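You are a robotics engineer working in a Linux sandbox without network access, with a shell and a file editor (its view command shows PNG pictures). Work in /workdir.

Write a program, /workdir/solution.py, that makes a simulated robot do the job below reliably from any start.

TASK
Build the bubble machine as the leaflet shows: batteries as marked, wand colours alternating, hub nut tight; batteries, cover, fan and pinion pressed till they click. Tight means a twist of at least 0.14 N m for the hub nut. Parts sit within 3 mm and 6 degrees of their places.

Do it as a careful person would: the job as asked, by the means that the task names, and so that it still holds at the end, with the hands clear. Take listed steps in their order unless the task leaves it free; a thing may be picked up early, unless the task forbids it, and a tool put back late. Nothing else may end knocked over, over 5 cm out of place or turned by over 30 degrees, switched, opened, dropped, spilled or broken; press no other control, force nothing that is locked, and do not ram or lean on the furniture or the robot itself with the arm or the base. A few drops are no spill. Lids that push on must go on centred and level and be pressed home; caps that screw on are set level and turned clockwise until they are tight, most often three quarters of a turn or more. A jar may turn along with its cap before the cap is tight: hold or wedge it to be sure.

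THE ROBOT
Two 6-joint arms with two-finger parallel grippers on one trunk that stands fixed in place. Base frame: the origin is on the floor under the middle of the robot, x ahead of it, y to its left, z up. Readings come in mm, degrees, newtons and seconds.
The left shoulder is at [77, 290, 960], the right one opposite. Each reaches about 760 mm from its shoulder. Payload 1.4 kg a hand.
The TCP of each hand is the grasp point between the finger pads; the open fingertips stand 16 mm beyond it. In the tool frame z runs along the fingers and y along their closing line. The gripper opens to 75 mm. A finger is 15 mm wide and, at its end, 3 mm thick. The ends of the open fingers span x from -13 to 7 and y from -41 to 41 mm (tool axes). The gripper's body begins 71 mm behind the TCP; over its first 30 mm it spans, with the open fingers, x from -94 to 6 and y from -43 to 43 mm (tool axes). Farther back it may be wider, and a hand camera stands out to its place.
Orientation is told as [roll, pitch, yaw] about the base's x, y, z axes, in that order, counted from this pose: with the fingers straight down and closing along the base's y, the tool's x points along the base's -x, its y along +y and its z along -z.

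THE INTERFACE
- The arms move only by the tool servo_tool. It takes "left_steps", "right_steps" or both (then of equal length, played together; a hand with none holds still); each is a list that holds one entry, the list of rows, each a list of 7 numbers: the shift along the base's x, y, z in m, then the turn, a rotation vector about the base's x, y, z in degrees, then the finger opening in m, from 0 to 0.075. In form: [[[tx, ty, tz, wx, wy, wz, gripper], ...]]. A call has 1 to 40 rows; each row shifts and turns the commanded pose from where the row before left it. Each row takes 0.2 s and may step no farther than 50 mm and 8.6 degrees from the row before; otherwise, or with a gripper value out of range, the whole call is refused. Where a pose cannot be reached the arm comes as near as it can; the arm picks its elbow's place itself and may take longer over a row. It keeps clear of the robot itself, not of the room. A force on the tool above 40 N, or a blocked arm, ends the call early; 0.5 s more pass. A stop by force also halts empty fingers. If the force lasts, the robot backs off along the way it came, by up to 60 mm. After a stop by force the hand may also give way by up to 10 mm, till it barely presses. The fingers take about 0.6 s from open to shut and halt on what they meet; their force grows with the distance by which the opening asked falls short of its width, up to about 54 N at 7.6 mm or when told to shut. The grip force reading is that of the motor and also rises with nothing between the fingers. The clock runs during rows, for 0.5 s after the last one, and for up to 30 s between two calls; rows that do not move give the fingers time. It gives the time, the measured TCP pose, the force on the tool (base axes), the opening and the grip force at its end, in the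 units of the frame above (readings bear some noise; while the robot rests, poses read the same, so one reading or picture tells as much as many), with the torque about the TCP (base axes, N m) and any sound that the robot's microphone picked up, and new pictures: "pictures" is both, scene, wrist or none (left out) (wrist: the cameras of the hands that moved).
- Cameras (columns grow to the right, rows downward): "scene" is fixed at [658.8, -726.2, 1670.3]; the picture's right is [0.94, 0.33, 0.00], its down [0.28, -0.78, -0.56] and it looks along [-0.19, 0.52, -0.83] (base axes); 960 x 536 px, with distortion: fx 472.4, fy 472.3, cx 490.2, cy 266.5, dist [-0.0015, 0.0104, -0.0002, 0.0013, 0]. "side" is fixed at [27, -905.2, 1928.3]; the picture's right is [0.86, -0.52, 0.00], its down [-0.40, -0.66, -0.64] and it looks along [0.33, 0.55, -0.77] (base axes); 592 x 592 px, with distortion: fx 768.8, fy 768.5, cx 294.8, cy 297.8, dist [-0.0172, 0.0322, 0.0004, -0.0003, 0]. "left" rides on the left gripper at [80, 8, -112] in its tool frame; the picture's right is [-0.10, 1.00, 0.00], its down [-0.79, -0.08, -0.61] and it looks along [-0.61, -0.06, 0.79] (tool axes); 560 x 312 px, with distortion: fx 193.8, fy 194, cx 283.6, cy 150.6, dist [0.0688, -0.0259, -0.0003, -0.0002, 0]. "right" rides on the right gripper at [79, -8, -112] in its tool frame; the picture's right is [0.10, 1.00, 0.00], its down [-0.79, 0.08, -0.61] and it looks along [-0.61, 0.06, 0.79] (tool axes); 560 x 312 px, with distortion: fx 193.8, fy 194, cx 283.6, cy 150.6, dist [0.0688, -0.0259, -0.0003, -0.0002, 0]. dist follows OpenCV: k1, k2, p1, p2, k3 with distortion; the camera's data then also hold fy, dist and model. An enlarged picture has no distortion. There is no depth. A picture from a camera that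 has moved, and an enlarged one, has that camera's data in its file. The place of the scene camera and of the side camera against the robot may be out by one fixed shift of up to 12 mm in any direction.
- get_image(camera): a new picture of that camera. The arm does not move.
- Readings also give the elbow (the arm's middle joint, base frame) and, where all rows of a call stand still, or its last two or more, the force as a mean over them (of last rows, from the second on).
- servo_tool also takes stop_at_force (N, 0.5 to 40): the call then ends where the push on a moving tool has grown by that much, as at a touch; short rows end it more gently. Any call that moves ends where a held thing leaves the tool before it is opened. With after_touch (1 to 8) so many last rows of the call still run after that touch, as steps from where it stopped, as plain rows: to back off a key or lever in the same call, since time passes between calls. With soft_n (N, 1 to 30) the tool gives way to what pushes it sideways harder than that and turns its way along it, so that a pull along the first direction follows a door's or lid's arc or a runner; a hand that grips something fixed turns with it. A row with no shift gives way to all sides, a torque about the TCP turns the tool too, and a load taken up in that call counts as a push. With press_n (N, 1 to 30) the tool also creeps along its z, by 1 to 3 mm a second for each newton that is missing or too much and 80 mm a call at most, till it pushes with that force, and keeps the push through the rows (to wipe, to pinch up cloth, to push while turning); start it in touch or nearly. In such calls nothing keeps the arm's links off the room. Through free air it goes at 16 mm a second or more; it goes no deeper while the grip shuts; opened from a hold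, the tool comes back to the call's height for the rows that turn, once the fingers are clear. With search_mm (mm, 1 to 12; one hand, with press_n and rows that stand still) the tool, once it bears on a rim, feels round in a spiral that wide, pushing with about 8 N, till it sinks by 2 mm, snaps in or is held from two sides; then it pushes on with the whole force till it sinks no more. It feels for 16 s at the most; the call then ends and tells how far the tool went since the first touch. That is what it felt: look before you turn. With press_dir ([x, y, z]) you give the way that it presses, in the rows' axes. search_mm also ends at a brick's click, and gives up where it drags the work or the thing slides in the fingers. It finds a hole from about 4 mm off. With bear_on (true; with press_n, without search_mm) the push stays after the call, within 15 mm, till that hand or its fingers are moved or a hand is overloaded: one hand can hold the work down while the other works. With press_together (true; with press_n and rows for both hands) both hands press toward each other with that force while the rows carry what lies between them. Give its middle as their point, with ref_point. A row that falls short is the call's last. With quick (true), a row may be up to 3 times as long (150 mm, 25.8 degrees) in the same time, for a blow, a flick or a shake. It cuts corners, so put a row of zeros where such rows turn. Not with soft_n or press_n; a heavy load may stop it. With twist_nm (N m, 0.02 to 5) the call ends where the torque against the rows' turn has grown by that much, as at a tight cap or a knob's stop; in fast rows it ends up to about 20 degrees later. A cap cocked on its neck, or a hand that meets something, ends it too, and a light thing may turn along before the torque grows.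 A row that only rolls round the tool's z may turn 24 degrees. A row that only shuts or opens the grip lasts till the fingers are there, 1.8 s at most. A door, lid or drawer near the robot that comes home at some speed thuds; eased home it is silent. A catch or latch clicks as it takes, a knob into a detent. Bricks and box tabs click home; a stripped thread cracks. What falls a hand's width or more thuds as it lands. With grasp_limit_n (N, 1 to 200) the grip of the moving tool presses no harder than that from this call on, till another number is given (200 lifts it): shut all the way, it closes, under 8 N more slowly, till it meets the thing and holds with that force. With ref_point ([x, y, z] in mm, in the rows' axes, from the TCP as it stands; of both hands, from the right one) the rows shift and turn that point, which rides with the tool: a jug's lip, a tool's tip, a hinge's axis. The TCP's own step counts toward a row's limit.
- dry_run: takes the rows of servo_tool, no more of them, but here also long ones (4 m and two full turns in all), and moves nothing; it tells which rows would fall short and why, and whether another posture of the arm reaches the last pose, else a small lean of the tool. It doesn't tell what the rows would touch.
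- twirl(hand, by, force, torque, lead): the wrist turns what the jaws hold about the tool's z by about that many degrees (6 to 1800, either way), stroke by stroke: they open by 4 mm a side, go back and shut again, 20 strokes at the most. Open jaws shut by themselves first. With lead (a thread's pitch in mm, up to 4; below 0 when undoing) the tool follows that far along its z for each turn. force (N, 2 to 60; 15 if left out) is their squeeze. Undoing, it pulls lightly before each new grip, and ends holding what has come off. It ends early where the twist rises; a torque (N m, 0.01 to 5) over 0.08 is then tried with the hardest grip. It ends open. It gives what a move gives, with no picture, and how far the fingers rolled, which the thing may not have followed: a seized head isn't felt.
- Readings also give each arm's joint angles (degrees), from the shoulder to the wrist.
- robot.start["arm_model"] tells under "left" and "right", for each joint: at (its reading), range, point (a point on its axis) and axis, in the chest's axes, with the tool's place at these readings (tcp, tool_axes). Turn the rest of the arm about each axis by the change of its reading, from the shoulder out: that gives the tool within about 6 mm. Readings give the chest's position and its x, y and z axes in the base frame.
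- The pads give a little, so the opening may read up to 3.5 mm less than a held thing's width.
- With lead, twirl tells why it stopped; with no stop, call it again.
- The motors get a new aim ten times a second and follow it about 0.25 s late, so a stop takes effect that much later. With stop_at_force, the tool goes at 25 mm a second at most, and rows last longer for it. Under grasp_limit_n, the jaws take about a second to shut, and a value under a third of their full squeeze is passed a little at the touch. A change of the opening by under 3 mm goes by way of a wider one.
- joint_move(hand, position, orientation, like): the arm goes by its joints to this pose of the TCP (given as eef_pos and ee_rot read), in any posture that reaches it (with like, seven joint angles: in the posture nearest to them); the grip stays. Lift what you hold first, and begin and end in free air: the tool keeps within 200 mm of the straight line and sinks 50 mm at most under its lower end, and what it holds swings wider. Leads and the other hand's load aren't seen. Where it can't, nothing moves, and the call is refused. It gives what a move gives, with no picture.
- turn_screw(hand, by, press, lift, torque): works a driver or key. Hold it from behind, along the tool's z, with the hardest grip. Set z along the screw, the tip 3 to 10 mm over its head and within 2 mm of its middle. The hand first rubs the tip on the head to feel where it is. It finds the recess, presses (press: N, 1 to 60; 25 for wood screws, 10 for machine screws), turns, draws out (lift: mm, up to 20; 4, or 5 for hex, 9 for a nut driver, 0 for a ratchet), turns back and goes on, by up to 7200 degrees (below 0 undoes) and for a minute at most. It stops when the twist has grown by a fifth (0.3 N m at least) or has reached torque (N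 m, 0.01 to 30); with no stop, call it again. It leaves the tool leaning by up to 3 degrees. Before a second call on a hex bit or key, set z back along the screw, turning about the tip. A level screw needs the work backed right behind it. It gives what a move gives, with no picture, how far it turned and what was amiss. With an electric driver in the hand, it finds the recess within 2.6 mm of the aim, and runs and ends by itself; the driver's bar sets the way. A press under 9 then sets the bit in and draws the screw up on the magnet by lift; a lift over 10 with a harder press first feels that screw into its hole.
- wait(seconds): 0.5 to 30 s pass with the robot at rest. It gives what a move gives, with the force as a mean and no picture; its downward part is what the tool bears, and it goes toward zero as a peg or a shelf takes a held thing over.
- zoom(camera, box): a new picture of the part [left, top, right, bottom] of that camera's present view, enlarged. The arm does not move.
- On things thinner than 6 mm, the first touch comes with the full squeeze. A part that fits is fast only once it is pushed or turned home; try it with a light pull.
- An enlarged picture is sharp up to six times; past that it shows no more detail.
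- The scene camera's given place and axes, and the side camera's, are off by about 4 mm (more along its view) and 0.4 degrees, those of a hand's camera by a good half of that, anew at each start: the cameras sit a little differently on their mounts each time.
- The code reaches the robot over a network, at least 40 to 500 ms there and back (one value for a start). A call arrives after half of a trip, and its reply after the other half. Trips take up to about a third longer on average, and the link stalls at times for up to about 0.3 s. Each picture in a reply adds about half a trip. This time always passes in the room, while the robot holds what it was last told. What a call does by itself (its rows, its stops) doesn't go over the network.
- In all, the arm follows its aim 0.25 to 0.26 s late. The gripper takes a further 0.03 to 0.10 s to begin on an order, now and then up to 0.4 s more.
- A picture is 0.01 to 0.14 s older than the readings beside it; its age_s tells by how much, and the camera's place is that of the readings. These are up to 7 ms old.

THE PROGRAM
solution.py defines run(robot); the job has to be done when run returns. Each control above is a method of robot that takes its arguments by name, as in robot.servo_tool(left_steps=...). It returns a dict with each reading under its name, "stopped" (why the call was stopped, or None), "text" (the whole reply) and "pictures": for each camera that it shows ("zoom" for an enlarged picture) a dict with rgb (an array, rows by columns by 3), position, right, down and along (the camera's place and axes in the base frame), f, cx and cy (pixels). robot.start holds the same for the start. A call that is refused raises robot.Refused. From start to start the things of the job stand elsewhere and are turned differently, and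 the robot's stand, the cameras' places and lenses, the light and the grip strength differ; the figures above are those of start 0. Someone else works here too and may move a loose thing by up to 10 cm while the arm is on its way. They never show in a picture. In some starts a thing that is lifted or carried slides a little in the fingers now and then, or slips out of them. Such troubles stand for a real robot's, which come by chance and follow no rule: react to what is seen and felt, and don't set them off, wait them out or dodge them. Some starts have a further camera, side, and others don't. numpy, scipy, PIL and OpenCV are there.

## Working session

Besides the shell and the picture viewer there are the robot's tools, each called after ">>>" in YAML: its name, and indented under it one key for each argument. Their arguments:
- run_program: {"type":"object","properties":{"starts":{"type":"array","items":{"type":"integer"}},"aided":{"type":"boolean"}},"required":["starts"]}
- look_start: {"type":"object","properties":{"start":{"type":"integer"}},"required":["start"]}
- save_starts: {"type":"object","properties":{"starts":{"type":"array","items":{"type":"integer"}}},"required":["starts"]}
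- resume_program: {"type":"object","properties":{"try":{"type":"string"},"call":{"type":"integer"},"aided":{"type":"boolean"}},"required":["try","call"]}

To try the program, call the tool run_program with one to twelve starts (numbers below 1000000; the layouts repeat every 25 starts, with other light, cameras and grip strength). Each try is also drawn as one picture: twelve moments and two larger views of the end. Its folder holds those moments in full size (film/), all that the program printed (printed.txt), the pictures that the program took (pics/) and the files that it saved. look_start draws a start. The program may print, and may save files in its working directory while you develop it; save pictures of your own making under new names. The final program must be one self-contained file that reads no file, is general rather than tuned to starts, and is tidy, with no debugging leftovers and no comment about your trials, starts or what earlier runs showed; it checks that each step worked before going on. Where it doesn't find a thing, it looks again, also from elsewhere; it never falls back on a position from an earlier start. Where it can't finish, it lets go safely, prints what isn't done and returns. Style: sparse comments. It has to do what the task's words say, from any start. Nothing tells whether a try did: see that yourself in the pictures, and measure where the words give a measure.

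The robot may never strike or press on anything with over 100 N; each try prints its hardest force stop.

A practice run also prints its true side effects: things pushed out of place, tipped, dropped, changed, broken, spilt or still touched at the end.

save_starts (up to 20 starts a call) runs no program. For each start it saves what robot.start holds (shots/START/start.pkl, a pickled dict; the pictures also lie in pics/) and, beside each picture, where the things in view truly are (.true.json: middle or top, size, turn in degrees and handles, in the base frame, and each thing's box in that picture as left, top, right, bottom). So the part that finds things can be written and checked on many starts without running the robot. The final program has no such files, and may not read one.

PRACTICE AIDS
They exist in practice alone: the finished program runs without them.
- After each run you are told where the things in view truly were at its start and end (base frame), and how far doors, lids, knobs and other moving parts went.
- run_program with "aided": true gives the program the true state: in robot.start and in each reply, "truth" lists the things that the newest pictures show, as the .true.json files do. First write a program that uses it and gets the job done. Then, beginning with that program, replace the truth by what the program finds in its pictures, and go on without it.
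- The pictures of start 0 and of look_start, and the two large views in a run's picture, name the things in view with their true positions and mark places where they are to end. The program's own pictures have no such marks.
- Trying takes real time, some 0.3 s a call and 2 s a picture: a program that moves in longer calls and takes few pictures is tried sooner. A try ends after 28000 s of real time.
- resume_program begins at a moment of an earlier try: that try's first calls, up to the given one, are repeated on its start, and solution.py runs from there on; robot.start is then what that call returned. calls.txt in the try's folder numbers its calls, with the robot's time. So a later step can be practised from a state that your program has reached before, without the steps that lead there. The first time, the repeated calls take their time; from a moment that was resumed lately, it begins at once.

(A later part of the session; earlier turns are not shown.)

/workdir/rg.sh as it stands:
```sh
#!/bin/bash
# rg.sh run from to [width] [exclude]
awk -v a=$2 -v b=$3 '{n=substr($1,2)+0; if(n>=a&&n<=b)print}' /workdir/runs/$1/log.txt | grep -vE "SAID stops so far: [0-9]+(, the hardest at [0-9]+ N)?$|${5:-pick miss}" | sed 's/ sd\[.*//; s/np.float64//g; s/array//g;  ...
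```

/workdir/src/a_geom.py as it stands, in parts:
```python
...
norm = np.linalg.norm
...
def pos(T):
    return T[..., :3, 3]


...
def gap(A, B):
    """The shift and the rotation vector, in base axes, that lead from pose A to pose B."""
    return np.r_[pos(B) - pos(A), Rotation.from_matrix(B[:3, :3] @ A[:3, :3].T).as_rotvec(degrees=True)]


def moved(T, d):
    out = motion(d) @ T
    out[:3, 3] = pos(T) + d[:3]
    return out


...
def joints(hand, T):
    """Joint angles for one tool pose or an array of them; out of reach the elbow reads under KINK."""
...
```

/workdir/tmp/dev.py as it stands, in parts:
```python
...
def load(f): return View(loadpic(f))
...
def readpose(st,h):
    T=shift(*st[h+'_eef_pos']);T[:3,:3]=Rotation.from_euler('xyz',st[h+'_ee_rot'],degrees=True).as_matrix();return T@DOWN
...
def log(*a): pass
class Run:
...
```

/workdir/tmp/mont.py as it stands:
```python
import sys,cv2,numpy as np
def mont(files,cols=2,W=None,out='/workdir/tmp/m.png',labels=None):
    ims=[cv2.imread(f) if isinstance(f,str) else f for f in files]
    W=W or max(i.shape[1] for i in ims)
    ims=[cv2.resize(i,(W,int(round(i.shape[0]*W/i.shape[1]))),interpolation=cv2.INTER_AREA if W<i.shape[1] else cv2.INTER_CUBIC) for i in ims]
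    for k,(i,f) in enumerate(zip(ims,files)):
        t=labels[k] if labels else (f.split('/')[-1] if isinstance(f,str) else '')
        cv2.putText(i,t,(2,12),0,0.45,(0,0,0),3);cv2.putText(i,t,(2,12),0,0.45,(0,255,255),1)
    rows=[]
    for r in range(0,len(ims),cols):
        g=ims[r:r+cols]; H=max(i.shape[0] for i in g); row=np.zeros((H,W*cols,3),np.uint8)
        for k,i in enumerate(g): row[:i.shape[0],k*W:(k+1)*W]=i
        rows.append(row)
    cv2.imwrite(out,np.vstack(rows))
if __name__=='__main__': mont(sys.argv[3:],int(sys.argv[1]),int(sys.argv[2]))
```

>>> run_program:
  starts: [6,30,34,36,39,40,50,52,56,57]

```text
start 6: the program ran to its end; ended at 2042 s after 1296 calls; force stops 0; side effects: none; picture: runs/025_start6/film.png
truly, at the start (base frame, mm): fan motor middle [535.0, 357.0, 757.0], turned 161.0 degrees; gear motor middle [591.0, 296.0, 758.0], turned 120.0 degrees; fan duct middle [484.0, 29.0, 765.0], turned -169.0 degrees; small gear middle [509.0, 279.0, 749.0], turned -9.0 degrees; large gear middle [682.0, 284.0, 753.0], turned -38.0 degrees; wick holder middle [556.0, -317.0, 755.0], turned 80.0 degrees; foam wick middle [469.0, -114.0, 763.0], turned 112.0 degrees; wand hub middle [715.0, -376.0, 745.0], turned -129.0 degrees; yellow bubble wand middle [449.0, -48.0, 748.0], turned -165.0 degrees; pink bubble wand middle [481.0, -364.0, 748.0], turned 109.0 degrees; yellow bubble wand middle [694.0, -551.0, 748.0], turned -110.0 degrees; pink bubble wand middle [603.0, -557.0, 748.0], turned -176.0 degrees; yellow bubble wand middle [523.0, -456.0, 748.0], turned 56.0 degrees; pink bubble wand middle [503.0, -227.0, 748.0], turned -79.0 degrees; battery middle [472.0, 126.0, 747.0], turned -81.0 degrees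; battery middle [603.0, 220.0, 747.0], turned -65.0 degrees
truly, at the end (base frame, mm): fan motor middle [610.0, -142.0, 776.0], turned 104.0 degrees; gear motor middle [659.0, -55.0, 777.0], turned 79.0 degrees; fan duct middle [610.0, -143.0, 784.0], turned 171.0 degrees; small gear middle [653.0, -80.0, 794.0], turned -22.0 degrees; large gear middle [610.0, -80.0, 798.0], turned -70.0 degrees; wick holder middle [611.0, -18.0, 774.0], turned 90.0 degrees; foam wick middle [611.0, -18.0, 786.0], turned 112.0 degrees; wand hub middle [610.0, -81.0, 816.0], turned -155.0 degrees; yellow bubble wand middle [569.0, -100.0, 822.0], turned -155.0 degrees; pink bubble wand middle [652.0, -61.0, 822.0], turned 25.0 degrees; yellow bubble wand middle [648.0, -107.0, 822.0], turned -35.0 degrees; pink bubble wand middle [573.0, -54.0, 822.0], turned 145.0 degrees; yellow bubble wand middle [614.0, -34.0, 822.0], turned 85.0 degrees; pink bubble wand middle [607.0, -126.0, 822.0], turned -95.0 degrees; battery middle [597.0, 47.0, 768.0], turned -89.0 degrees; battery middle [623.0, 47.0, 768.0], turned -90.0 degrees
The bubble machine is built.
calls 1296 sim 2042 wall 4099 cpu 212

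start 30: the program ran to its end; ended at 1615 s after 895 calls; force stops 0; side effects: none; picture: runs/025_start30/film.png
truly, at the start (base frame, mm): fan motor middle [413.0, 124.0, 757.0], turned 55.0 degrees; gear motor middle [639.0, -47.0, 758.0], turned 164.0 degrees; fan duct middle [500.0, 208.0, 765.0], turned 153.0 degrees; small gear middle [539.0, 104.0, 749.0], turned -121.0 degrees; large gear middle [634.0, 242.0, 753.0], turned -156.0 degrees; wick holder middle [632.0, -394.0, 755.0], turned 103.0 degrees; foam wick middle [649.0, -229.0, 763.0], turned 12.0 degrees; wand hub middle [774.0, -513.0, 745.0], turned -34.0 degrees; yellow bubble wand middle [366.0, -137.0, 748.0], turned -5.0 degrees; pink bubble wand middle [359.0, -358.0, 748.0], turned -166.0 degrees; yellow bubble wand middle [565.0, -579.0, 748.0], turned 67.0 degrees; pink bubble wand middle [346.0, -213.0, 748.0], turned -73.0 degrees; yellow bubble wand middle [501.0, -387.0, 748.0], turned 132.0 degrees; pink bubble wand middle [352.0, -539.0, 748.0], turned 136.0 degrees; battery middle [472.0, 61.0, 747.0], turned -115.0 degrees; battery middle [356.0, -26.0, 747.0], turned -55.0 degrees
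truly, at the end (base frame, mm): fan motor middle [510.0, -242.0, 776.0], turned -2.0 degrees; gear motor middle [560.0, -155.0, 777.0], turned 73.0 degrees; fan duct middle [510.0, -242.0, 784.0], turned 111.0 degrees; small gear middle [554.0, -180.0, 794.0], turned -146.0 degrees; large gear middle [510.0, -180.0, 798.0], turned 164.0 degrees; wick holder middle [511.0, -118.0, 774.0], turned 122.0 degrees; foam wick middle [510.0, -118.0, 786.0], turned 32.0 degrees; wand hub middle [785.0, -518.0, 745.0], turned -32.0 degrees; yellow bubble wand middle [366.0, -137.0, 748.0], turned -5.0 degrees; pink bubble wand middle [359.0, -358.0, 748.0], turned -166.0 degrees; yellow bubble wand middle [565.0, -579.0, 748.0], turned 67.0 degrees; pink bubble wand middle [346.0, -213.0, 748.0], turned -73.0 degrees; yellow bubble wand middle [501.0, -387.0, 748.0], turned 132.0 degrees; pink bubble wand middle [352.0, -539.0, 748.0], turned 136.0 degrees; battery middle [497.0, -52.0, 768.0], turned -89.0 degrees; battery middle [523.0, -52.0, 768.0], turned -90.0 degrees
Not done: fitting the wand hub and all that follows (stopped in row 3 (right hand): the arm was blocked (hand on something outside); the commanded pose is now the measured one).
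calls 895 sim 1615 wall 2483 cpu 125

start 34: the program ran to its end; ended at 1678 s after 1067 calls; force stops 0; side effects: none; picture: runs/025_start34/film.png
truly, at the start (base frame, mm): fan motor middle [279.0, -102.0, 757.0], turned -89.0 degrees; gear motor middle [558.0, 208.0, 758.0], turned -71.0 degrees; fan duct middle [621.0, 17.0, 765.0], turned -40.0 degrees; small gear middle [617.0, 166.0, 749.0], turned 9.0 degrees; large gear middle [488.0, 152.0, 753.0], turned -88.0 degrees; wick holder middle [560.0, -348.0, 755.0], turned -119.0 degrees; foam wick middle [415.0, -551.0, 763.0], turned -76.0 degrees; wand hub middle [749.0, -347.0, 745.0], turned -68.0 degrees; yellow bubble wand middle [317.0, -7.0, 748.0], turned -34.0 degrees; pink bubble wand middle [475.0, -325.0, 748.0], turned 159.0 degrees; yellow bubble wand middle [387.0, -402.0, 748.0], turned -160.0 degrees; pink bubble wand middle [563.0, -507.0, 748.0], turned 37.0 degrees; yellow bubble wand middle [768.0, -462.0, 748.0], turned -13.0 degrees; pink bubble wand middle [359.0, -623.0, 748.0], turned -101.0 degrees; battery middle [326.0, 164.0, 747.0], turned -93.0 degrees; battery middle [386.0, 133.0, 747.0], turned -93.0 degrees
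truly, at the end (base frame, mm): fan motor middle [460.0, -192.0, 776.0], turned -148.0 degrees; gear motor middle [509.0, -105.0, 777.0], turned -121.0 degrees; fan duct middle [461.0, -191.0, 784.0], turned -39.0 degrees; small gear middle [503.0, -130.0, 794.0], turned -49.0 degrees; large gear middle [460.0, -130.0, 798.0], turned -116.0 degrees; wick holder middle [460.0, -68.0, 774.0], turned -107.0 degrees; foam wick middle [461.0, -68.0, 786.0], turned -14.0 degrees; wand hub middle [460.0, -130.0, 816.0], turned -94.0 degrees; yellow bubble wand middle [422.0, -104.0, 822.0], turned 145.0 degrees; pink bubble wand middle [419.0, -149.0, 822.0], turned -154.0 degrees; yellow bubble wand middle [456.0, -176.0, 822.0], turned -94.0 degrees; pink bubble wand middle [464.0, -84.0, 822.0], turned 86.0 degrees; yellow bubble wand middle [502.0, -110.0, 822.0], turned 26.0 degrees; pink bubble wand middle [498.0, -156.0, 822.0], turned -34.0 degrees; battery middle [447.0, -2.0, 768.0], turned -89.0 degrees; battery middle [473.0, -2.0, 768.0], turned -89.0 degrees
The bubble machine is built.
calls 1067 sim 1678 wall 3426 cpu 176

start 36: the program ran to its end; ended at 2123 s after 1149 calls; force stops 0; side effects: none; picture: runs/025_start36/film.png
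truly, at the start (base frame, mm): fan motor middle [614.0, -11.0, 757.0], turned -62.0 degrees; gear motor middle [344.0, 5.0, 758.0], turned 86.0 degrees; fan duct middle [455.0, 202.0, 765.0], turned 90.0 degrees; small gear middle [372.0, 377.0, 749.0], turned -159.0 degrees; large gear middle [627.0, 416.0, 753.0], turned 59.0 degrees; wick holder middle [547.0, -522.0, 755.0], turned 38.0 degrees; foam wick middle [367.0, -205.0, 763.0], turned 153.0 degrees; wand hub middle [536.0, -350.0, 745.0], turned -47.0 degrees; yellow bubble wand middle [288.0, -260.0, 748.0], turned -80.0 degrees; pink bubble wand middle [260.0, -71.0, 748.0], turned -65.0 degrees; yellow bubble wand middle [326.0, -421.0, 748.0], turned -37.0 degrees; pink bubble wand middle [349.0, -652.0, 748.0], turned -22.0 degrees; yellow bubble wand middle [348.0, -575.0, 748.0], turned 68.0 degrees; pink bubble wand middle [385.0, -301.0, 748.0], turned 111.0 degrees; battery middle [302.0, 51.0, 747.0], turned -93.0 degrees; battery middle [480.0, 102.0, 747.0], turned -59.0 degrees
truly, at the end (base frame, mm): fan motor middle [460.0, -192.0, 776.0], turned -70.0 degrees; gear motor middle [510.0, -105.0, 777.0], turned -23.0 degrees; fan duct middle [461.0, -192.0, 784.0], turned 47.0 degrees; small gear middle [503.0, -130.0, 794.0], turned 92.0 degrees; large gear middle [460.0, -130.0, 798.0], turned 0.0 degrees; wick holder middle [460.0, -68.0, 774.0], turned 70.0 degrees; foam wick middle [460.0, -68.0, 786.0], turned 164.0 degrees; wand hub middle [460.0, -130.0, 816.0], turned -39.0 degrees; yellow bubble wand middle [467.0, -85.0, 822.0], turned 82.0 degrees; pink bubble wand middle [425.0, -101.0, 822.0], turned 142.0 degrees; yellow bubble wand middle [496.0, -159.0, 822.0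], turned -39.0 degrees; pink bubble wand middle [503.0, -113.0, 822.0], turned 21.0 degrees; yellow bubble wand middle [418.0, -147.0, 822.0], turned -158.0 degrees; pink bubble wand middle [453.0, -175.0, 822.0], turned -99.0 degrees; battery middle [447.0, -2.0, 768.0], turned -89.0 degrees; battery middle [473.0, -2.0, 768.0], turned -90.0 degrees
The bubble machine is built.
calls 1149 sim 2122 wall 4077 cpu 211

start 39: the program ran to its end; ended at 1840 s after 1111 calls; force stops 0; side effects: none; picture: runs/025_start39/film.png
truly, at the start (base frame, mm): fan motor middle [502.0, 384.0, 757.0], turned 73.0 degrees; gear motor middle [381.0, 272.0, 758.0], turned -121.0 degrees; fan duct middle [294.0, 300.0, 765.0], turned 83.0 degrees; small gear middle [443.0, 299.0, 749.0], turned -85.0 degrees; large gear middle [627.0, 87.0, 753.0], turned -36.0 degrees; wick holder middle [630.0, -134.0, 755.0], turned 176.0 degrees; foam wick middle [557.0, -292.0, 763.0], turned 14.0 degrees; wand hub middle [603.0, -484.0, 745.0], turned 84.0 degrees; yellow bubble wand middle [309.0, -308.0, 748.0], turned -56.0 degrees; pink bubble wand middle [330.0, -224.0, 748.0], turned -95.0 degrees; yellow bubble wand middle [509.0, -541.0, 748.0], turned -6.0 degrees; pink bubble wand middle [406.0, -592.0, 748.0], turned 30.0 degrees; yellow bubble wand middle [441.0, -360.0, 748.0], turned -33.0 degrees; pink bubble wand middle [450.0, -283.0, 748.0], turned 31.0 degrees; battery middle [326.0, 173.0, 747.0], turned -90.0 degrees; battery middle [463.0, 113.0, 747.0], turned -108.0 degrees
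truly, at the end (base frame, mm): fan motor middle [461.0, -193.0, 776.0], turned 14.0 degrees; gear motor middle [510.0, -106.0, 777.0], turned -143.0 degrees; fan duct middle [461.0, -193.0, 784.0], turned 33.0 degrees; small gear middle [504.0, -131.0, 794.0], turned -144.0 degrees; large gear middle [461.0, -131.0, 798.0], turned -65.0 degrees; wick holder middle [460.0, -69.0, 774.0], turned -174.0 degrees; foam wick middle [460.0, -69.0, 786.0], turned 44.0 degrees; wand hub middle [461.0, -131.0, 816.0], turned 97.0 degrees; yellow bubble wand middle [424.0, -159.0, 822.0], turned -144.0 degrees; pink bubble wand middle [466.0, -177.0, 822.0], turned -83.0 degrees; yellow bubble wand middle [456.0, -86.0, 822.0], turned 95.0 degrees; pink bubble wand middle [418.0, -113.0, 822.0], turned 156.0 degrees; yellow bubble wand middle [503.0, -149.0, 822.0], turned -23.0 degrees; pink bubble wand middle [498.0, -104.0, 822.0], turned 36.0 degrees; battery middle [473.0, -3.0, 768.0], turned -90.0 degrees; battery middle [447.0, -3.0, 768.0], turned -89.0 degrees
The bubble machine is built.
calls 1111 sim 1840 wall 3604 cpu 177

start 40: the program ran to its end; ended at 1678 s after 1033 calls; force stops 0; side effects: none; picture: runs/025_start40/film.png
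truly, at the start (base frame, mm): fan motor middle [694.0, 410.0, 757.0], turned 29.0 degrees; gear motor middle [365.0, -29.0, 758.0], turned 82.0 degrees; fan duct middle [371.0, 91.0, 765.0], turned 104.0 degrees; small gear middle [340.0, 281.0, 749.0], turned 89.0 degrees; large gear middle [481.0, 248.0, 753.0], turned -166.0 degrees; wick holder middle [612.0, -344.0, 755.0], turned 83.0 degrees; foam wick middle [688.0, -252.0, 763.0], turned 79.0 degrees; wand hub middle [476.0, -386.0, 745.0], turned -80.0 degrees; yellow bubble wand middle [647.0, -36.0, 748.0], turned 33.0 degrees; pink bubble wand middle [548.0, -228.0, 748.0], turned -25.0 degrees; yellow bubble wand middle [475.0, -303.0, 748.0], turned 169.0 degrees; pink bubble wand middle [384.0, -370.0, 748.0], turned -67.0 degrees; yellow bubble wand middle [429.0, -225.0, 748.0], turned 15.0 degrees; pink bubble wand middle [477.0, -512.0, 748.0], turned -76.0 degrees; battery middle [348.0, 184.0, 747.0], turned -91.0 degrees; battery middle [396.0, 205.0, 747.0], turned -112.0 degrees
truly, at the end (base frame, mm): fan motor middle [510.0, -141.0, 776.0], turned -10.0 degrees; gear motor middle [559.0, -54.0, 777.0], turned 83.0 degrees; fan duct middle [510.0, -141.0, 784.0], turned 74.0 degrees; small gear middle [553.0, -79.0, 794.0], turned 89.0 degrees; large gear middle [510.0, -79.0, 798.0], turned 164.0 degrees; wick holder middle [510.0, -17.0, 774.0], turned 91.0 degrees; foam wick middle [511.0, -17.0, 786.0], turned 99.0 degrees; wand hub middle [510.0, -80.0, 816.0], turned -91.0 degrees; yellow bubble wand middle [549.0, -103.0, 822.0], turned -30.0 degrees; pink bubble wand middle [550.0, -57.0, 822.0], turned 30.0 degrees; yellow bubble wand middle [470.0, -102.0, 822.0], turned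 -151.0 degrees; pink bubble wand middle [509.0, -125.0, 822.0], turned -90.0 degrees; yellow bubble wand middle [510.0, -33.0, 822.0], turned 90.0 degrees; pink bubble wand middle [470.0, -56.0, 822.0], turned 149.0 degrees; battery middle [523.0, 49.0, 768.0], turned -90.0 degrees; battery middle [497.0, 49.0, 768.0], turned -89.0 degrees
The bubble machine is built.
calls 1033 sim 1678 wall 3415 cpu 177

start 50: the program ran to its end; ended at 1656 s after 1075 calls; force stops 0; side effects: none; picture: runs/025_start50/film.png
truly, at the start (base frame, mm): fan motor middle [539.0, 308.0, 757.0], turned 25.0 degrees; gear motor middle [400.0, 407.0, 758.0], turned -33.0 degrees; fan duct middle [698.0, 410.0, 765.0], turned 31.0 degrees; small gear middle [353.0, 260.0, 749.0], turned -116.0 degrees; large gear middle [658.0, 140.0, 753.0], turned 170.0 degrees; wick holder middle [657.0, -325.0, 755.0], turned -137.0 degrees; foam wick middle [632.0, -85.0, 763.0], turned -8.0 degrees; wand hub middle [534.0, -542.0, 745.0], turned 106.0 degrees; yellow bubble wand middle [352.0, -217.0, 748.0], turned 166.0 degrees; pink bubble wand middle [464.0, -426.0, 748.0], turned -90.0 degrees; yellow bubble wand middle [546.0, -245.0, 748.0], turned 48.0 degrees; pink bubble wand middle [373.0, -486.0, 748.0], turned -25.0 degrees; yellow bubble wand middle [454.0, -323.0, 748.0], turned 82.0 degrees; pink bubble wand middle [710.0, -434.0, 748.0], turned -80.0 degrees; battery middle [455.0, 203.0, 747.0], turned -90.0 degrees; battery middle [373.0, 176.0, 747.0], turned -111.0 degrees
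truly, at the end (base frame, mm): fan motor middle [510.0, -142.0, 776.0], turned -4.0 degrees; gear motor middle [559.0, -55.0, 777.0], turned -103.0 degrees; fan duct middle [510.0, -142.0, 784.0], turned 1.0 degrees; small gear middle [553.0, -80.0, 794.0], turned -116.0 degrees; large gear middle [510.0, -80.0, 798.0], turned 151.0 degrees; wick holder middle [510.0, -18.0, 774.0], turned -126.0 degrees; foam wick middle [511.0, -18.0, 786.0], turned 2.0 degrees; wand hub middle [510.0, -80.0, 816.0], turned 153.0 degrees; yellow bubble wand middle [512.0, -126.0, 822.0], turned -87.0 degrees; pink bubble wand middle [550.0, -101.0, 822.0], turned -27.0 degrees; yellow bubble wand middle [548.0, -55.0, 822.0], turned 33.0 degrees; pink bubble wand middle [507.0, -34.0, 822.0], turned 92.0 degrees; yellow bubble wand middle [469.0, -59.0, 822.0], turned 153.0 degrees; pink bubble wand middle [470.0, -105.0, 822.0], turned -147.0 degrees; battery middle [523.0, 48.0, 768.0], turned -90.0 degrees; battery middle [497.0, 48.0, 768.0], turned -89.0 degrees
The bubble machine is built.
calls 1075 sim 1656 wall 3400 cpu 179

start 52: the program ran to its end; ended at 1793 s after 1127 calls; force stops 0; side effects: none; picture: runs/025_start52/film.png
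truly, at the start (base frame, mm): fan motor middle [487.0, 139.0, 757.0], turned 117.0 degrees; gear motor middle [412.0, 371.0, 758.0], turned -110.0 degrees; fan duct middle [477.0, 216.0, 765.0], turned 5.0 degrees; small gear middle [721.0, 156.0, 749.0], turned -152.0 degrees; large gear middle [479.0, 344.0, 753.0], turned 85.0 degrees; wick holder middle [636.0, -208.0, 755.0], turned -76.0 degrees; foam wick middle [578.0, -277.0, 763.0], turned 146.0 degrees; wand hub middle [552.0, -386.0, 745.0], turned -92.0 degrees; yellow bubble wand middle [412.0, -252.0, 748.0], turned -9.0 degrees; pink bubble wand middle [422.0, -503.0, 748.0], turned -67.0 degrees; yellow bubble wand middle [538.0, -547.0, 748.0], turned 63.0 degrees; pink bubble wand middle [350.0, -498.0, 748.0], turned -61.0 degrees; yellow bubble wand middle [703.0, -7.0, 748.0], turned -176.0 degrees; pink bubble wand middle [389.0, -88.0, 748.0], turned 119.0 degrees; battery middle [410.0, 46.0, 747.0], turned -60.0 degrees; battery middle [364.0, 134.0, 747.0], turned -80.0 degrees
truly, at the end (base frame, mm): fan motor middle [509.0, -142.0, 776.0], turned 100.0 degrees; gear motor middle [559.0, -54.0, 777.0], turned -179.0 degrees; fan duct middle [510.0, -141.0, 784.0], turned -25.0 degrees; small gear middle [552.0, -80.0, 794.0], turned 149.0 degrees; large gear middle [509.0, -80.0, 798.0], turned 45.0 degrees; wick holder middle [510.0, -18.0, 774.0], turned -76.0 degrees; foam wick middle [511.0, -18.0, 786.0], turned 177.0 degrees; wand hub middle [509.0, -80.0, 816.0], turned -88.0 degrees; yellow bubble wand middle [549.0, -101.0, 822.0], turned -28.0 degrees; pink bubble wand middle [468.0, -59.0, 822.0], turned 152.0 degrees; yellow bubble wand middle [507.0, -34.0, 822.0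], turned 92.0 degrees; pink bubble wand middle [548.0, -55.0, 822.0], turned 32.0 degrees; yellow bubble wand middle [470.0, -105.0, 822.0], turned -147.0 degrees; pink bubble wand middle [510.0, -126.0, 822.0], turned -89.0 degrees; battery middle [523.0, 48.0, 768.0], turned -90.0 degrees; battery middle [497.0, 48.0, 768.0], turned -89.0 degrees
The bubble machine is built.
calls 1127 sim 1793 wall 3509 cpu 194

start 56: the program ran to its end; ended at 2297 s after 1250 calls; force stops 0; side effects: none; picture: runs/025_start56/film.png
truly, at the start (base frame, mm): fan motor middle [535.0, 357.0, 757.0], turned 161.0 degrees; gear motor middle [591.0, 296.0, 758.0], turned 120.0 degrees; fan duct middle [484.0, 29.0, 765.0], turned -169.0 degrees; small gear middle [509.0, 279.0, 749.0], turned -9.0 degrees; large gear middle [682.0, 284.0, 753.0], turned -38.0 degrees; wick holder middle [556.0, -317.0, 755.0], turned 80.0 degrees; foam wick middle [469.0, -114.0, 763.0], turned 112.0 degrees; wand hub middle [715.0, -376.0, 745.0], turned -130.0 degrees; yellow bubble wand middle [449.0, -48.0, 748.0], turned -165.0 degrees; pink bubble wand middle [481.0, -364.0, 748.0], turned 109.0 degrees; yellow bubble wand middle [694.0, -551.0, 748.0], turned -110.0 degrees; pink bubble wand middle [603.0, -557.0, 748.0], turned -176.0 degrees; yellow bubble wand middle [522.0, -456.0, 748.0], turned 56.0 degrees; pink bubble wand middle [502.0, -228.0, 748.0], turned -79.0 degrees; battery middle [472.0, 126.0, 747.0], turned -81.0 degrees; battery middle [603.0, 220.0, 747.0], turned -65.0 degrees
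truly, at the end (base frame, mm): fan motor middle [608.0, -141.0, 776.0], turned 102.0 degrees; gear motor middle [659.0, -55.0, 777.0], turned 89.0 degrees; fan duct middle [608.0, -141.0, 784.0], turned 169.0 degrees; small gear middle [652.0, -80.0, 794.0], turned -32.0 degrees; large gear middle [609.0, -79.0, 798.0], turned -57.0 degrees; wick holder middle [610.0, -17.0, 774.0], turned 89.0 degrees; foam wick middle [611.0, -16.0, 786.0], turned 111.0 degrees; wand hub middle [609.0, -80.0, 816.0], turned -152.0 degrees; yellow bubble wand middle [568.0, -101.0, 822.0], turned -152.0 degrees; pink bubble wand middle [649.0, -58.0, 822.0], turned 28.0 degrees; yellow bubble wand middle [648.0, -104.0, 822.0], turned -32.0 degrees; pink bubble wand middle [569.0, -56.0, 822.0], turned 150.0 degrees; yellow bubble wand middle [611.0, -33.0, 822.0], turned 88.0 degrees; pink bubble wand middle [607.0, -125.0, 822.0], turned -92.0 degrees; battery middle [624.0, 48.0, 768.0], turned -91.0 degrees; battery middle [598.0, 49.0, 768.0], turned -90.0 degrees
The bubble machine is built.
calls 1250 sim 2297 wall 4218 cpu 255

start 57: the program ran to its end; ended at 1543 s after 924 calls; force stops 0; side effects: none; picture: runs/025_start57/film.png
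truly, at the start (base frame, mm): fan motor middle [672.0, -46.0, 757.0], turned -69.0 degrees; gear motor middle [402.0, 332.0, 758.0], turned -95.0 degrees; fan duct middle [592.0, 310.0, 765.0], turned 133.0 degrees; small gear middle [442.0, 221.0, 749.0], turned 92.0 degrees; large gear middle [350.0, 265.0, 753.0], turned 161.0 degrees; wick holder middle [386.0, -437.0, 755.0], turned 179.0 degrees; foam wick middle [375.0, -257.0, 763.0], turned 32.0 degrees; wand hub middle [559.0, -339.0, 745.0], turned 70.0 degrees; yellow bubble wand middle [336.0, -585.0, 748.0], turned -120.0 degrees; pink bubble wand middle [381.0, -66.0, 748.0], turned -82.0 degrees; yellow bubble wand middle [372.0, -321.0, 748.0], turned 138.0 degrees; pink bubble wand middle [626.0, -458.0, 748.0], turned 66.0 degrees; yellow bubble wand middle [640.0, -204.0, 748.0], turned -138.0 degrees; pink bubble wand middle [475.0, -439.0, 748.0], turned 116.0 degrees; battery middle [463.0, 151.0, 747.0], turned -70.0 degrees; battery middle [349.0, 177.0, 747.0], turned -98.0 degrees
truly, at the end (base frame, mm): fan motor middle [510.0, -142.0, 776.0], turned -78.0 degrees; gear motor middle [560.0, -55.0, 777.0], turned -174.0 degrees; fan duct middle [510.0, -142.0, 784.0], turned 103.0 degrees; small gear middle [553.0, -80.0, 794.0], turned 33.0 degrees; large gear middle [510.0, -80.0, 798.0], turned 86.0 degrees; wick holder middle [509.0, -18.0, 774.0], turned -151.0 degrees; foam wick middle [509.0, -18.0, 786.0], turned 53.0 degrees; wand hub middle [510.0, -80.0, 816.0], turned 86.0 degrees; yellow bubble wand middle [548.0, -106.0, 822.0], turned -34.0 degrees; pink bubble wand middle [551.0, -59.0, 822.0], turned 27.0 degrees; yellow bubble wand middle [469.0, -101.0, 822.0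], turned -153.0 degrees; pink bubble wand middle [472.0, -55.0, 822.0], turned 146.0 degrees; yellow bubble wand middle [513.0, -34.0, 822.0], turned 87.0 degrees; pink bubble wand middle [507.0, -126.0, 822.0], turned -94.0 degrees; battery middle [523.0, 48.0, 768.0], turned -90.0 degrees; battery middle [497.0, 48.0, 768.0], turned -89.0 degrees
Not done: fitting the hub nut and all that follows (stopped in row 1 (right hand): the arm was blocked (hand on something outside); the commanded pose is now the measured one).
calls 924 sim 1543 wall 2429 cpu 168
```

```bash
cd /workdir; python sm.py '025_*' 900; grep -c "NOTE" runs/025_*/log.txt | tr '\n' ' '
```

```text
6: FETCH pinion 10.70 FETCH hub nut DRAG FETCH hub nut 19.40 |113 battery:l !119 not where was ....|270 fan motor:lr .|329 pinion:r p ok |383 fan:lr ....|558 small gear:lr ....|734 pink:r p ok |789 pink:rr ....|965 hub nut:r ok sx18 !1264blocked s ok |
30: ..|131 cover:l R(5.6,0,0.7) ok .|212 fan motor:r !218 not where was ..|290 fan:lr ..|382 fan duct:r p ok .|491 small gear:r px10 !670 does not go in ..|753 hub: DRAG !760blocked |763 hub: DRAG !771blocked |774 hub: DRAG !782blocked |785 hub: DRAG !793blocked |796 hub: DRAG !804blocked |807 hub: DRAG !815blocked |818 hub: DRAG !826blocked |829 hub: DRAG !837blocked |840 hub: DRAG !848blocked |851 hub: DRAG !854 not where was |858 hub: DRAG !865blocked |868 hub: !868 out of reach |873 hub: DRAG !880blocked |883 hub: DRAG !891blocked |
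34: ............|482 hub: DRAG .....|692 yellow:rr .|761 pink:r !776 sits badly in the fin .|825 hub nut:r ok sx14 ok |
36: ...|163 gear motor:r !178DROP |185 gear motor: !185 out of reach |189 gear motor: !189 out of reach |193 gear motor: !193 out of reach ..|317 pinion:l !322 not where was ..............|868 hub nut:r ok sx14 ok |
39: ...|165 gear motor:l !178DROP .|218 fan motor:l !224 not where was |229 fan motor:l !241DROP .........|584 yellow:r px2 ok |650 pink:r px2 ok ....|864 hub nut:r ok sx14 ok |
40: FETCH yellow 9.96 ...................|780 hub nut:r ok sx14 ok |
50: ................|649 yellow:r p ok .|749 pink:rr .|813 hub nut:r ok sx14 ok |
52: FETCH yellow DRAG FETCH yellow 10.75 .....|269 pinion:r p ok ..........|695 yellow:lr ..|801 pink:rl .|866 hub nut:r ok sx14 ok |
56: FETCH pinion 10.85 FETCH hub nut DRAG FETCH hub nut 16.97 ....|263 fan motor:lr ..|358 fan:lr ....|531 small gear:lr .....|745 pink:rr ....|920 hub nut:r ok sx9 !1076 the grip missed sx10 !1218blocked s ok |
57: ...............|603 pink:lr .|668 yellow:r !674 not where was .|717 yellow:rr !721 not where was |725 yellow:rr ..|828 hub nut: DRAG !836blocked |839 hub nut: DRAG !847blocked |850 hub nut: DRAG !858blocked |861 hub nut: DRAG !869blocked |872 hub nut: DRAG !880blocked |883 hub nut: DRAG !890blocked |893 hub nut: DRAG !910 the arm cannot go the !912blocked !914blocked !916blocked !918blocked !920blocked !922blocked |
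runs/025_start30/log.txt:0 runs/025_start34/log.txt:0 runs/025_start36/log.txt:0 runs/025_start39/log.txt:0 runs/025_start40/log.txt:0 runs/025_start50/log.txt:0 runs/025_start52/log.txt:0 runs/025_start56/log.txt:0 runs/025_start57/log.txt:0 runs/025_start6/log.txt:0 
```

```bash
cd /workdir && ./rg.sh 025_start30 753 773 170 "pick miss|free|RESULT|locate|base"; echo; ./rg.sh 025_start57 828 848 170 "pick miss|free|RESULT|locate|base"; echo;  ./rg.sh 025_start57 893 914 190 "pick miss|free|RESULT|locate|base"; cat > tmp/jl.py <<'E'
from dev import *
R=Run(sys.argv[1]); a0,b0=map(int,sys.argv[2:4])
for k,name,a,r in R.L['calls']:
    if a0<=k<=b0 and name in('servo_tool','joint_move'):
        h=a.get('hand') or ('left' if 'left_steps' in a else 'right')
        rows=np.array(a[h+'_steps'][0]) if name=='servo_tool' else np.zeros((0,7))
        print(k,h[0],len(rows),(rows[:,:3].sum(0)*1000).round(),joints(h,readpose(r,h)).round(1),np.array(r[h+'_eef_pos']).round(),r[h+'_width'],np.round(r.get(h+'_mean force',r[h+'_ft_force']),1),(r['stopped'] or '')[8:17])
E
cd tmp; python jl.py 025_start30 754 762 | tr -s ' '; python jl.py 025_start57 829 838| tr -s ' '; python jl.py 025_start57 894 914| tr -s ' '
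```

```text
753 PLAN wand hub []
753 DRAG wand hub [-19.7 87.5 38.8 -9.8 2.8 -62.3] [-103.4 30.6 3.5 4.2 14.3 -0. ] [-11.8 13.9 14.25]
755 measure wand hub #345 0.60 n591 d[1.2 -2.5 0.4 -0.5 0.2 0.01]
760 SAID stops so far: 1 | stopped in row 3 (right hand): the arm was blocked (hand on something outside); the commanded pose is now the measured one
760 SETBACK stopped in row 3 (right hand): the arm was blocked (hand on something outside); the commanded pose is now the measured one
763 PLAN wand hub []
763 DRAG wand hub [-19.9 88.8 36.0 -8.1 2.6 -61.9 ] [-103.3 30.9 3.5 4.3 14.3 -0. ] [-11.8 13.9 14.25]
766 measure wand hub #347 0.59 n595 d[3.5 -4.6 1.1 -0.2 -0.0 0.39]
771 SAID stops so far: 2 | stopped in row 3 (right hand): the arm was blocked (hand on something outside); the commanded pose is now the measured one
771 SETBACK stopped in row 3 (right hand): the arm was blocked (hand on something outside); the commanded pose is now the measured one

828 PLAN hub nut []
828 DRAG hub nut [-0.3 88.2 41.4 -13.1 -3.5 86.9] [-107.6 6.3 3.5 0.8 14.9 0. ] [23.0 -0.6 18.35]
831 measure hub nut #524 0.72 n212 d[6.0 -1.9 -1.7 -0.1 0. 0. ]
836 SAID stops so far: 1 | stopped in row 3 (right hand): the arm was blocked (hand on something outside); the commanded pose is now the measured one
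836 SETBACK stopped in row 3 (right hand): the arm was blocked (hand on something outside); the commanded pose is now the measured one
839 PLAN hub nut []
839 DRAG hub nut [-0.4 91.1 35.3 -9.8 -3.7 87.4] [-107.6 6.5 3.5 0.9 14.9 0. ] [23.0 -0.6 18.35]
842 measure hub nut #526 0.74 n212 d[1.3 -0.9 1.2 -0.0 -0.1 0. ]
847 SAID stops so far: 2 | stopped in row 3 (right hand): the arm was blocked (hand on something outside); the commanded pose is now the measured one
847 SETBACK stopped in row 3 (right hand): the arm was blocked (hand on something outside); the commanded pose is now the measured one

893 PLAN hub nut []
893 DRAG hub nut [-0.4 95.0 26.9 -5.5 -3.7 87.4] [-107.6 6.6 3.5 0.9 14.9 -0. ] [23.0 -0.6 18.35]
896 measure hub nut #536 0.71 n212 d[5.4 -0.8 1.2 0.0 -0.0 -0. ]
901 touch [-6.6 0.9 -4.1 -3.0 0.9 2.5 ] [-4.3 0.4 5.07]
902 pulled [-6.7 2.6 -3.6 -2.8 1.0 5.3] [2.2 -0.5 2.22]
909 SAID right hand out of reach, approached as far as the arm can: row 1 (row 1: the arm is stretched; short by 10.0 mm and 2.0 degrees) | stops so far: 6
910 SETBACK the arm cannot go there
912 SAID stops so far: 7 | stopped in row 13 (right hand): the arm was blocked (hand on something outside); the commanded pose is now the measured one
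912 SETBACK stopped in row 13 (right hand): the arm was blocked (hand on something outside); the commanded pose is now the measured one
914 SAID stops so far: 8 | stopped in row 1 (right hand): the arm was blocked (hand on something outside); the commanded pose is now the measured one
914 SETBACK stopped in row 1 (right hand): the arm was blocked (hand on something outside); the commanded pose is now the measured one
754 r 28 [ 171. -370. -55.] [-16.3 76.3 33.4 29.4 -0.9 0.7] [ 684. -486. 786.] 74.8 [-3. 1. 0.3] 
756 r 8 [-3. 9. 68.] [-16. 72.2 28.9 37.6 -0.9 0.7] [ 683. -482. 843.] 74.8 [ 0. 0.4 -1.4] 
757 r 24 [ 69. -27. -97.] [-20.3 86.9 37.2 -7.2 3.3 -62.2] [ 755. -505. 761.] 0.0 [-3.4 1.5 1.5] 
758 r 4 [ 2. 7. -16.] [-19.8 89.7 34.8 -7.3 2.9 -62. ] [ 756. -501. 745.] 0.0 [-3.1 0.9 1.4] 
759 r 3 [-21. 0. -40.] [-20. 91.2 32.1 -6.1 2.9 -62. ] [ 756. -504. 743.] 0.0 [-3.8 1.5 4.3] 
760 r 3 [-16. 3. -28.] [-20. 90.9 32.8 -7.3 2.9 -62. ] [ 758. -504. 746.] 0.0 [-2.7 1.2 6.1] in row 3 
761 r 3 [1. 0. 3.] [-20. 90.7 33.3 -7.6 2.9 -62. ] [ 757. -504. 745.] 0.0 [ 1.6 -0.7 -0.7] 
762 r 2 [0. 0. 0.] [-20. 90.2 33.4 -7.8 3.1 -62.2] [ 759. -504. 751.] 8.1 [ 1.9 -0.6 -0.4] 
829 r 4 [ 0. -2. 31.] [25.7 36.4 81.1 39.2 14.2 25.9] [483. -72. 877.] 36.1 [-0.6 0.1 0.2] 
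830 r 33 [ 227. -282. -96.] [-4.8 76.9 29.8 31.6 -0.1 -0.8] [ 714. -355. 799.] 74.9 [-2.8 0.3 0.5] 
832 r 7 [-4. 2. 46.] [-4.7 72.1 29.8 36.1 -0.2 -0.8] [ 709. -354. 842.] 74.9 [-1.1 -0.7 0.2] 
833 r 29 [ 78. -5. -77.] [-0.4 88.2 37.7 -8.2 -3.7 87.4] [ 786. -359. 762.] 0.0 [-3.7 -0.1 1.5] 
834 r 4 [ 0. 3. -18.] [-0.2 91.9 33.9 -8.8 -3.8 87.3] [ 788. -358. 747.] 0.0 [-5.7 -0.4 2.2] 
835 r 3 [-18. -3. -40.] [-0.3 91.8 34.1 -8.8 -3.7 87.2] [ 787. -359. 747.] 0.0 [-2.6 0. 3.9] 
836 r 3 [-16. 0. -30.] [-0.4 91.8 34.2 -9.6 -3.8 87.3] [ 788. -360. 749.] 0.0 [-3.1 0.2 6.6] in row 3 
837 r 3 [0. 1. 1.] [-0.4 91.9 33.9 -9.4 -3.7 87.4] [ 788. -360. 749.] 0.0 [ 1.1 -0. -0.4] 
838 r 2 [0. 0. 0.] [ -0.4 91.9 33.9 -10.5 -3.8 87.4] [ 791. -360. 753.] 7.8 [ 0.6 -0.1 0.3] 
894 r 8 [ 8. 2. 119.] [-0.4 79.5 39.3 -3.3 -3.9 87.8] [ 796. -360. 838.] 8.1 [-2.2 0.2 -0.7] 
895 r 31 [-85. 2. -63.] [-4.3 81.8 20.2 36.7 -1.5 1.1] [ 717. -355. 796.] 74.6 [ 1.3 -0.3 -0.4] 
897 r 10 [-6. 5. 48.] [-3.7 75.6 20.1 41.9 -2.8 2.6] [ 713. -352. 855.] 74.6 [-1.5 0. 0.7] 
898 r 31 [ 91. -8. -60.] [-0.6 90.6 29. -5.1 -2.9 89.8] [ 802. -361. 790.] 0.0 [-2.3 -0.1 0.7] 
899 r 11 [ -6. 1. -37.] [-0.6 96. 24.5 -4.8 -2.8 90. ] [ 798. -360. 756.] 0.0 [-1.4 -0.9 0.9] 
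900 r 3 [-12. -2. -29.] [-0.8 95.5 26.8 -5.4 -2.4 91.4] [ 794. -361. 748.] 0.0 [-2.5 -0. 2.4] 
901 r 3 [-14. 1. -28.] [-0.8 94.1 29.5 -6.4 -2.4 91.4] [ 792. -361. 747.] 0.0 [-4.3 0.4 5.1] 
902 r 29 [-112. 13. 32.] [ -0.4 62.9 82.6 -13.1 -0.9 92.3] [ 681. -350. 752.] 0.0 [ 2.2 -0.5 2.2] 
903 r 6 [29. -5. 64.] [ -0.7 59.1 83. -11.1 -0.3 94.2] [ 687. -352. 784.] 0.0 [ 0.6 0.8 -1.2] 
904 r 5 [ 7. 2. 74.] [-0.7 50.9 82.1 -2.7 0.4 96.2] [ 691. -350. 851.] 0.0 [ 1.2 -0.4 -1.1] 
905 r 30 [-32. -7. -11.] [-4.7 75. 13.7 58.6 -0.7 1.3] [ 669. -353. 867.] 74.9 [-1.5 0.2 0.6] 
908 l 31 [-78. 403. 26.] [ 45.8 -3.2 104.7 76.2 1.1 -10.7] [208. 468. 992.] 18.2 [ 0.1 -0.3 -0.9] 
909 r 34 [-448. -125. 151.] [-4.4 74.8 13.7 58.6 -1.1 1.8] [ 670. -352. 870.] 74.9 [-0.6 1. 1. ] 
910 r 0 [0. 0. 0.] [-4.5 72.7 13.7 57. -1. 1.8] [ 678. -353. 894.] 74.9 [-0.6 0.5 1.2] 
912 r 13 [-15. -4. -43.] [-4.9 81. 13.7 62.8 -0.4 0.1] [ 639. -352. 802.] 74.9 [6. 0.5 6. ] in row 13
914 r 13 [19. -5. 40.] [-4.8 81.9 23. 63.7 -0.5 0.1] [ 596. -346. 747.] 74.9 [-41.6 3.3 22.1] in row 1 
```

```bash
cd /workdir/tmp && cat > q6.py <<'E'
from dev import *
rows=[]
for d in sorted(glob.glob('/workdir/runs/02[1345]_*')):
    L=pickle.load(open(d+'/log.pkl','rb'))
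    cmd={}; last={}
    first=True
    for k,name,a,r in L['calls']:
        if name=='joint_move': cmd.pop(a['hand'],None); continue
        if name!='servo_tool': continue
        h='left' if 'left_steps' in a else 'right'; o='right' if h=='left' else 'left'
        R=np.array(a[h+'_steps'][0]); M=readpose(r,h)
        F=np.array(r.get(h+'_mean force',r[h+'_ft_force']))
        if h not in cmd or (len(R)>15 and norm(F)<3 and not r['stopped'] and 'twist_nm' not in a): cmd[h]=M; last[h]=M; continue
        before=gap(last[h],cmd[h])
        for row in R: cmd[h]=moved(cmd[h],np.r_[row[:3]*1000,row[3:6]])
        g=gap(M,cmd[h]); blocked='blocked' in (r['stopped'] or '')
        if norm(g[:3])>35 and ('torque' not in (r['stopped'] or '')) or blocked:
            dq=joints(h,cmd[h])-joints(h,M)
            rows.append((blocked,os.path.basename(d),k,len(R),norm(before[:3]),norm(g[:3]),norm(g[3:]),norm(pos(M)-pos(last[h])),norm(F),abs(dq).max(),(r['stopped'] or '')[8:17]))
        last[h]=M
        if r['stopped']: cmd={x:readpose(r,x) for x in (h,o)}; last=dict(cmd)
f=lambda x:print(*[f'{v:.1f}' if isinstance(v,float) else v for v in x])
print('blocked run call rows leadBefore leadAfter rot moved F dq')
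for x in rows:
    if x[0]: f(x)
ok=[x for x in rows if not x[0]]
print(len(ok),np.histogram([x[5] for x in ok],range(35,110,5))[0])
for x in sorted(ok,key=lambda x:-x[5])[:14]: f(x)
for x in sorted(ok,key=lambda x:x[4]-x[5])[:8]: f(x)
E
python q6.py
```

```text
blocked run call rows leadBefore leadAfter rot moved F dq
True 021_start7 985 4 6.7 79.0 11.5 4.4 5.9 6.0 in row 4 
True 021_start7 995 4 10.2 84.0 12.3 4.2 6.7 7.4 in row 4 
True 021_start7 1005 4 6.5 81.8 12.5 4.9 6.7 7.5 in row 4 
True 021_start7 1015 4 7.3 81.0 12.4 4.5 5.9 7.7 in row 4 
True 021_start7 1025 4 22.1 93.1 12.5 5.4 7.9 5.9 in row 4 
True 021_start7 1035 4 14.9 91.6 12.9 6.0 8.4 6.0 in row 4 
True 021_start7 1045 4 7.7 83.2 12.3 4.2 8.8 7.0 in row 4 
True 021_start7 1055 4 18.1 96.3 13.2 5.3 7.9 7.8 in row 4 
True 021_start7 1065 4 15.0 91.6 13.2 5.6 8.1 6.5 in row 4 
True 021_start7 1075 4 12.0 89.2 12.0 4.7 7.2 6.6 in row 4 
True 021_start7 1085 4 14.8 92.2 13.7 6.9 8.4 6.9 in row 4 
True 021_start7 1095 4 17.7 93.1 12.9 3.3 6.9 5.6 in row 4 
True 021_start7 1105 4 12.6 88.0 12.0 4.1 6.5 6.4 in row 4 
True 021_start7 1115 4 18.9 94.1 12.7 3.7 6.9 7.1 in row 4 
True 025_start30 760 3 52.2 88.0 12.0 3.1 6.8 7.5 in row 3 
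True 025_start30 771 3 43.1 78.0 11.9 3.1 5.6 7.4 in row 3 
True 025_start30 782 3 54.1 89.4 12.0 2.0 4.9 6.1 in row 3 
True 025_start30 793 3 49.6 86.0 12.2 3.9 6.9 5.8 in row 3 
True 025_start30 804 3 43.4 78.9 12.2 2.1 7.0 6.6 in row 3 
True 025_start30 815 3 48.4 84.1 12.3 2.7 7.4 7.2 in row 3 
True 025_start30 826 3 44.3 80.5 12.4 3.2 7.9 7.4 in row 3 
True 025_start30 837 3 49.2 76.5 11.5 4.7 5.7 5.7 in row 3 
True 025_start30 848 3 50.8 78.8 12.9 6.2 6.4 7.8 in row 3 
True 025_start30 865 3 41.6 72.8 11.3 1.4 4.8 7.9 in row 3 
True 025_start30 880 3 40.8 76.5 11.9 2.2 5.5 7.8 in row 3 
True 025_start30 891 3 42.4 77.4 10.4 1.0 5.2 6.2 in row 3 
True 025_start56 1218 3 94.9 99.3 16.5 4.6 8.1 10.4 in row 3 
True 025_start57 836 3 41.4 77.3 11.8 2.7 7.3 6.8 in row 3 
True 025_start57 847 3 48.1 84.2 11.6 2.6 6.4 7.5 in row 3 
True 025_start57 858 3 46.0 83.0 12.6 3.7 8.7 7.8 in row 3 
True 025_start57 869 3 51.5 87.2 13.3 2.3 8.1 9.2 in row 3 
True 025_start57 880 3 38.5 74.5 11.8 2.4 7.6 7.0 in row 3 
True 025_start57 890 4 19.8 52.6 9.8 10.0 4.4 5.8 in row 4 
True 025_start57 914 13 0.0 113.9 18.2 69.9 47.2 10.1 in row 1 
True 025_start57 916 21 0.0 96.7 16.2 4.1 49.1 8.6 in row 1 
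True 025_start57 918 21 0.0 95.8 16.1 1.5 49.1 8.6 in row 1 
True 025_start57 920 21 0.0 95.1 16.2 2.6 42.5 9.3 in row 1 
True 025_start57 922 22 0.0 103.8 17.5 8.9 56.6 10.1 in row 1 
True 025_start57 923 37 0.0 477.5 40.0 9.5 42.9 76.4 in row 1 
True 025_start57 924 38 0.0 477.3 40.0 0.3 48.9 76.2 in row 1 
True 025_start6 1264 3 93.5 97.4 16.2 4.9 8.3 10.4 in row 3 
2087 [839 353 175 195 181 115  47  43  38  39  14  35   5   1]
False 025_start39 241 36 12.5 556.6 41.0 89.1 0.7 60.0 in row 8 
False 021_start8 1161 33 47.3 537.5 134.2 37.8 19.7 78.1 
False 021_start9 2377 32 4.9 508.5 135.5 31.3 5.4 76.7 
False 021_start3 1230 36 5.6 444.9 134.7 14.7 3.5 70.0 
False 025_start39 178 39 4.2 394.1 19.4 90.8 1.3 85.3 in row 14
False 024_start26 247 37 3.0 243.1 47.2 163.0 2.1 59.2 in row 21
False 021_start10 702 21 1.2 160.5 29.7 119.8 0.5 23.8 in row 12
False 024_start26 293 3 76.7 102.0 17.3 3.2 8.6 11.5 
False 025_start6 378 3 95.1 95.2 14.5 0.1 10.9 5.8 
False 025_start6 379 3 95.2 95.1 15.2 0.5 11.9 6.8 
False 025_start6 376 3 62.2 95.1 14.5 2.5 11.3 5.8 
False 025_start6 377 3 95.1 95.1 14.2 0.5 10.9 5.7 
False 023_start6 557 3 91.0 95.1 15.1 0.7 21.6 8.3 
False 025_start56 1217 3 55.2 94.9 15.8 1.9 8.6 9.9 
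False 025_start39 241 36 12.5 556.6 41.0 89.1 0.7 60.0 in row 8 
False 021_start9 2377 32 4.9 508.5 135.5 31.3 5.4 76.7 
False 021_start8 1161 33 47.3 537.5 134.2 37.8 19.7 78.1 
False 021_start3 1230 36 5.6 444.9 134.7 14.7 3.5 70.0 
False 025_start39 178 39 4.2 394.1 19.4 90.8 1.3 85.3 in row 14
False 024_start26 247 37 3.0 243.1 47.2 163.0 2.1 59.2 in row 21
False 021_start10 702 21 1.2 160.5 29.7 119.8 0.5 23.8 in row 12
False 021_start19 264 4 0.8 65.6 9.6 7.5 4.6 5.2 
```

```bash
cd /workdir && ./rg.sh 025_start56 1062 1082 110; cd tmp; python jl.py 025_start56 1064 1076 | tr -s ' '; cd ..; ./rg.sh 025_start56 1200 1250 100 "locate|base|wheel"
```

```text
1062 creep 100.2 1 -0.0 28.50
1063 creep 100.2 2 0.0 28.50
1065 creep 3.2 1 0.0 28.50
1066 creep 3.2 2 -0.0 28.50
1070 locate right 2 #647 0.45 n192 d[0.1 -2.1 -1.6 0.6 0.1 -0. ]
1075 SAID stopped in row 2 (right hand): the held thing left the tool; the commanded pose is now the measured 
1076 STROKE 0.0 32
1076 SETBACK the grip missed
1079 base #648 0.77 n154 d[0.5 1.2 -0. 0. -0. -0.37]
1082 base #649 0.23 n853 d[2.6 11.2 1.7 0.2 -0.1 -0.03]
1082 base #650 0.38 n976 d[3.6 11.5 3.1 -2.8 0.1 -1.02]
1064 r 27 [23. 8. 29.] [ 32.2 57.9 55.6 35.9 -46.6 -55.3] [602. -72. 860.] 28.5 [-5. 0.1 6.8] 
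1065 r 3 [-12. -10. -24.] [ 32.1 57.6 56.5 34.8 -46. -54.4] [602. -72. 859.] 28.5 [-2.8 4. 12.3] 
1066 r 3 [5. 3. 6.] [ 32.1 57.9 55.6 35.7 -46. -55.1] [602. -72. 859.] 28.5 [-5. 1.6 9.7] 
1067 r 4 [17. 21. 57.] [ 32.2 57.3 56.4 34.8 -46.5 -54.2] [602. -71. 863.] 28.5 [-1.1 1. 3.2] 
1068 r 2 [0. 0. 0.] [ 32.3 57.4 56.5 33.8 -46.2 -54.3] [605. -69. 862.] 42.5 [1.1 1.3 1. ] 
1069 r 40 [ 6. -28. -3.] [ 8.7 61.1 52.6 37.9 56.7 59.1] [609. -96. 861.] 42.5 [-3. 0.1 0.1] 
1071 r 2 [ 2. -2. 10.] [ 8.3 61. 52.5 38. 57.7 59.7] [610. -98. 863.] 42.5 [-0.3 0.2 0.3] 
1072 r 2 [-2. 6. -1.] [ 8.7 60.8 54.2 36.5 57.5 59.1] [607. -95. 858.] 42.5 [ 1.7 -0.3 -0.2] 
1073 r 2 [ 2. -7. 1.] [ 8.3 60.8 52.9 38. 57.8 59.6] [608. -98. 862.] 42.5 [-0.6 -0.4 -0.5] 
1074 r 2 [-2. 6. -0.] [ 8.7 60.6 54.4 36.1 57.5 59. ] [607. -95. 859.] 42.5 [ 3.5 0.6 -0.4] 
1075 r 2 [0. 0. 0.] [ 7.9 60.3 53.9 37.8 57.6 59. ] [ 607. -103. 862.] 0.0 [-0.3 -1.6 0.6] in row 2 
1076 r 2 [0. 0. 0.] [ 7.9 60.2 54.1 37.6 57.5 58.8] [ 607. -103. 862.] 0.0 [ 0.5 -0.2 0.2] 
1201 creep 0.1 1 0.0 28.50
1202 creep 0.1 2 0.0 28.50
1213 STROKE 28.8 31
1215 SAID stopped in row 19 (right hand): the torque grew by the amount asked; the commanded pose is
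1217 creep 55.7 1 0.0 28.80
1218 SAID stops so far: 1 | stopped in row 3 (right hand): the arm was blocked; the commanded pose i
1218 SETBACK stopped in row 3 (right hand): the arm was blocked; the commanded pose is now the measu
1234 STROKE 28.8 30
1236 SAID stops so far: 1 | stopped in row 8 (right hand): the torque grew by the amount asked; the 
1238 creep 94.8 1 0.0 29.10
1239 creep 94.8 2 0.2 29.10
1240 creep 94.8 3 0.2 28.80
1247 slots [0.0 2.6 0.3 2.6 0.3 2.69]
1248 free #694 0.61 n418 d[0.3 0.3 -0.0 -0.1 -0.2 0.34]
1248 RESULT hub nut [0.2 0.4 -0.0 -0.1 -0.2 -0. ] #695 0.59 n421 d[0.2 0.4 -0. -0. -0. -0. ]
```

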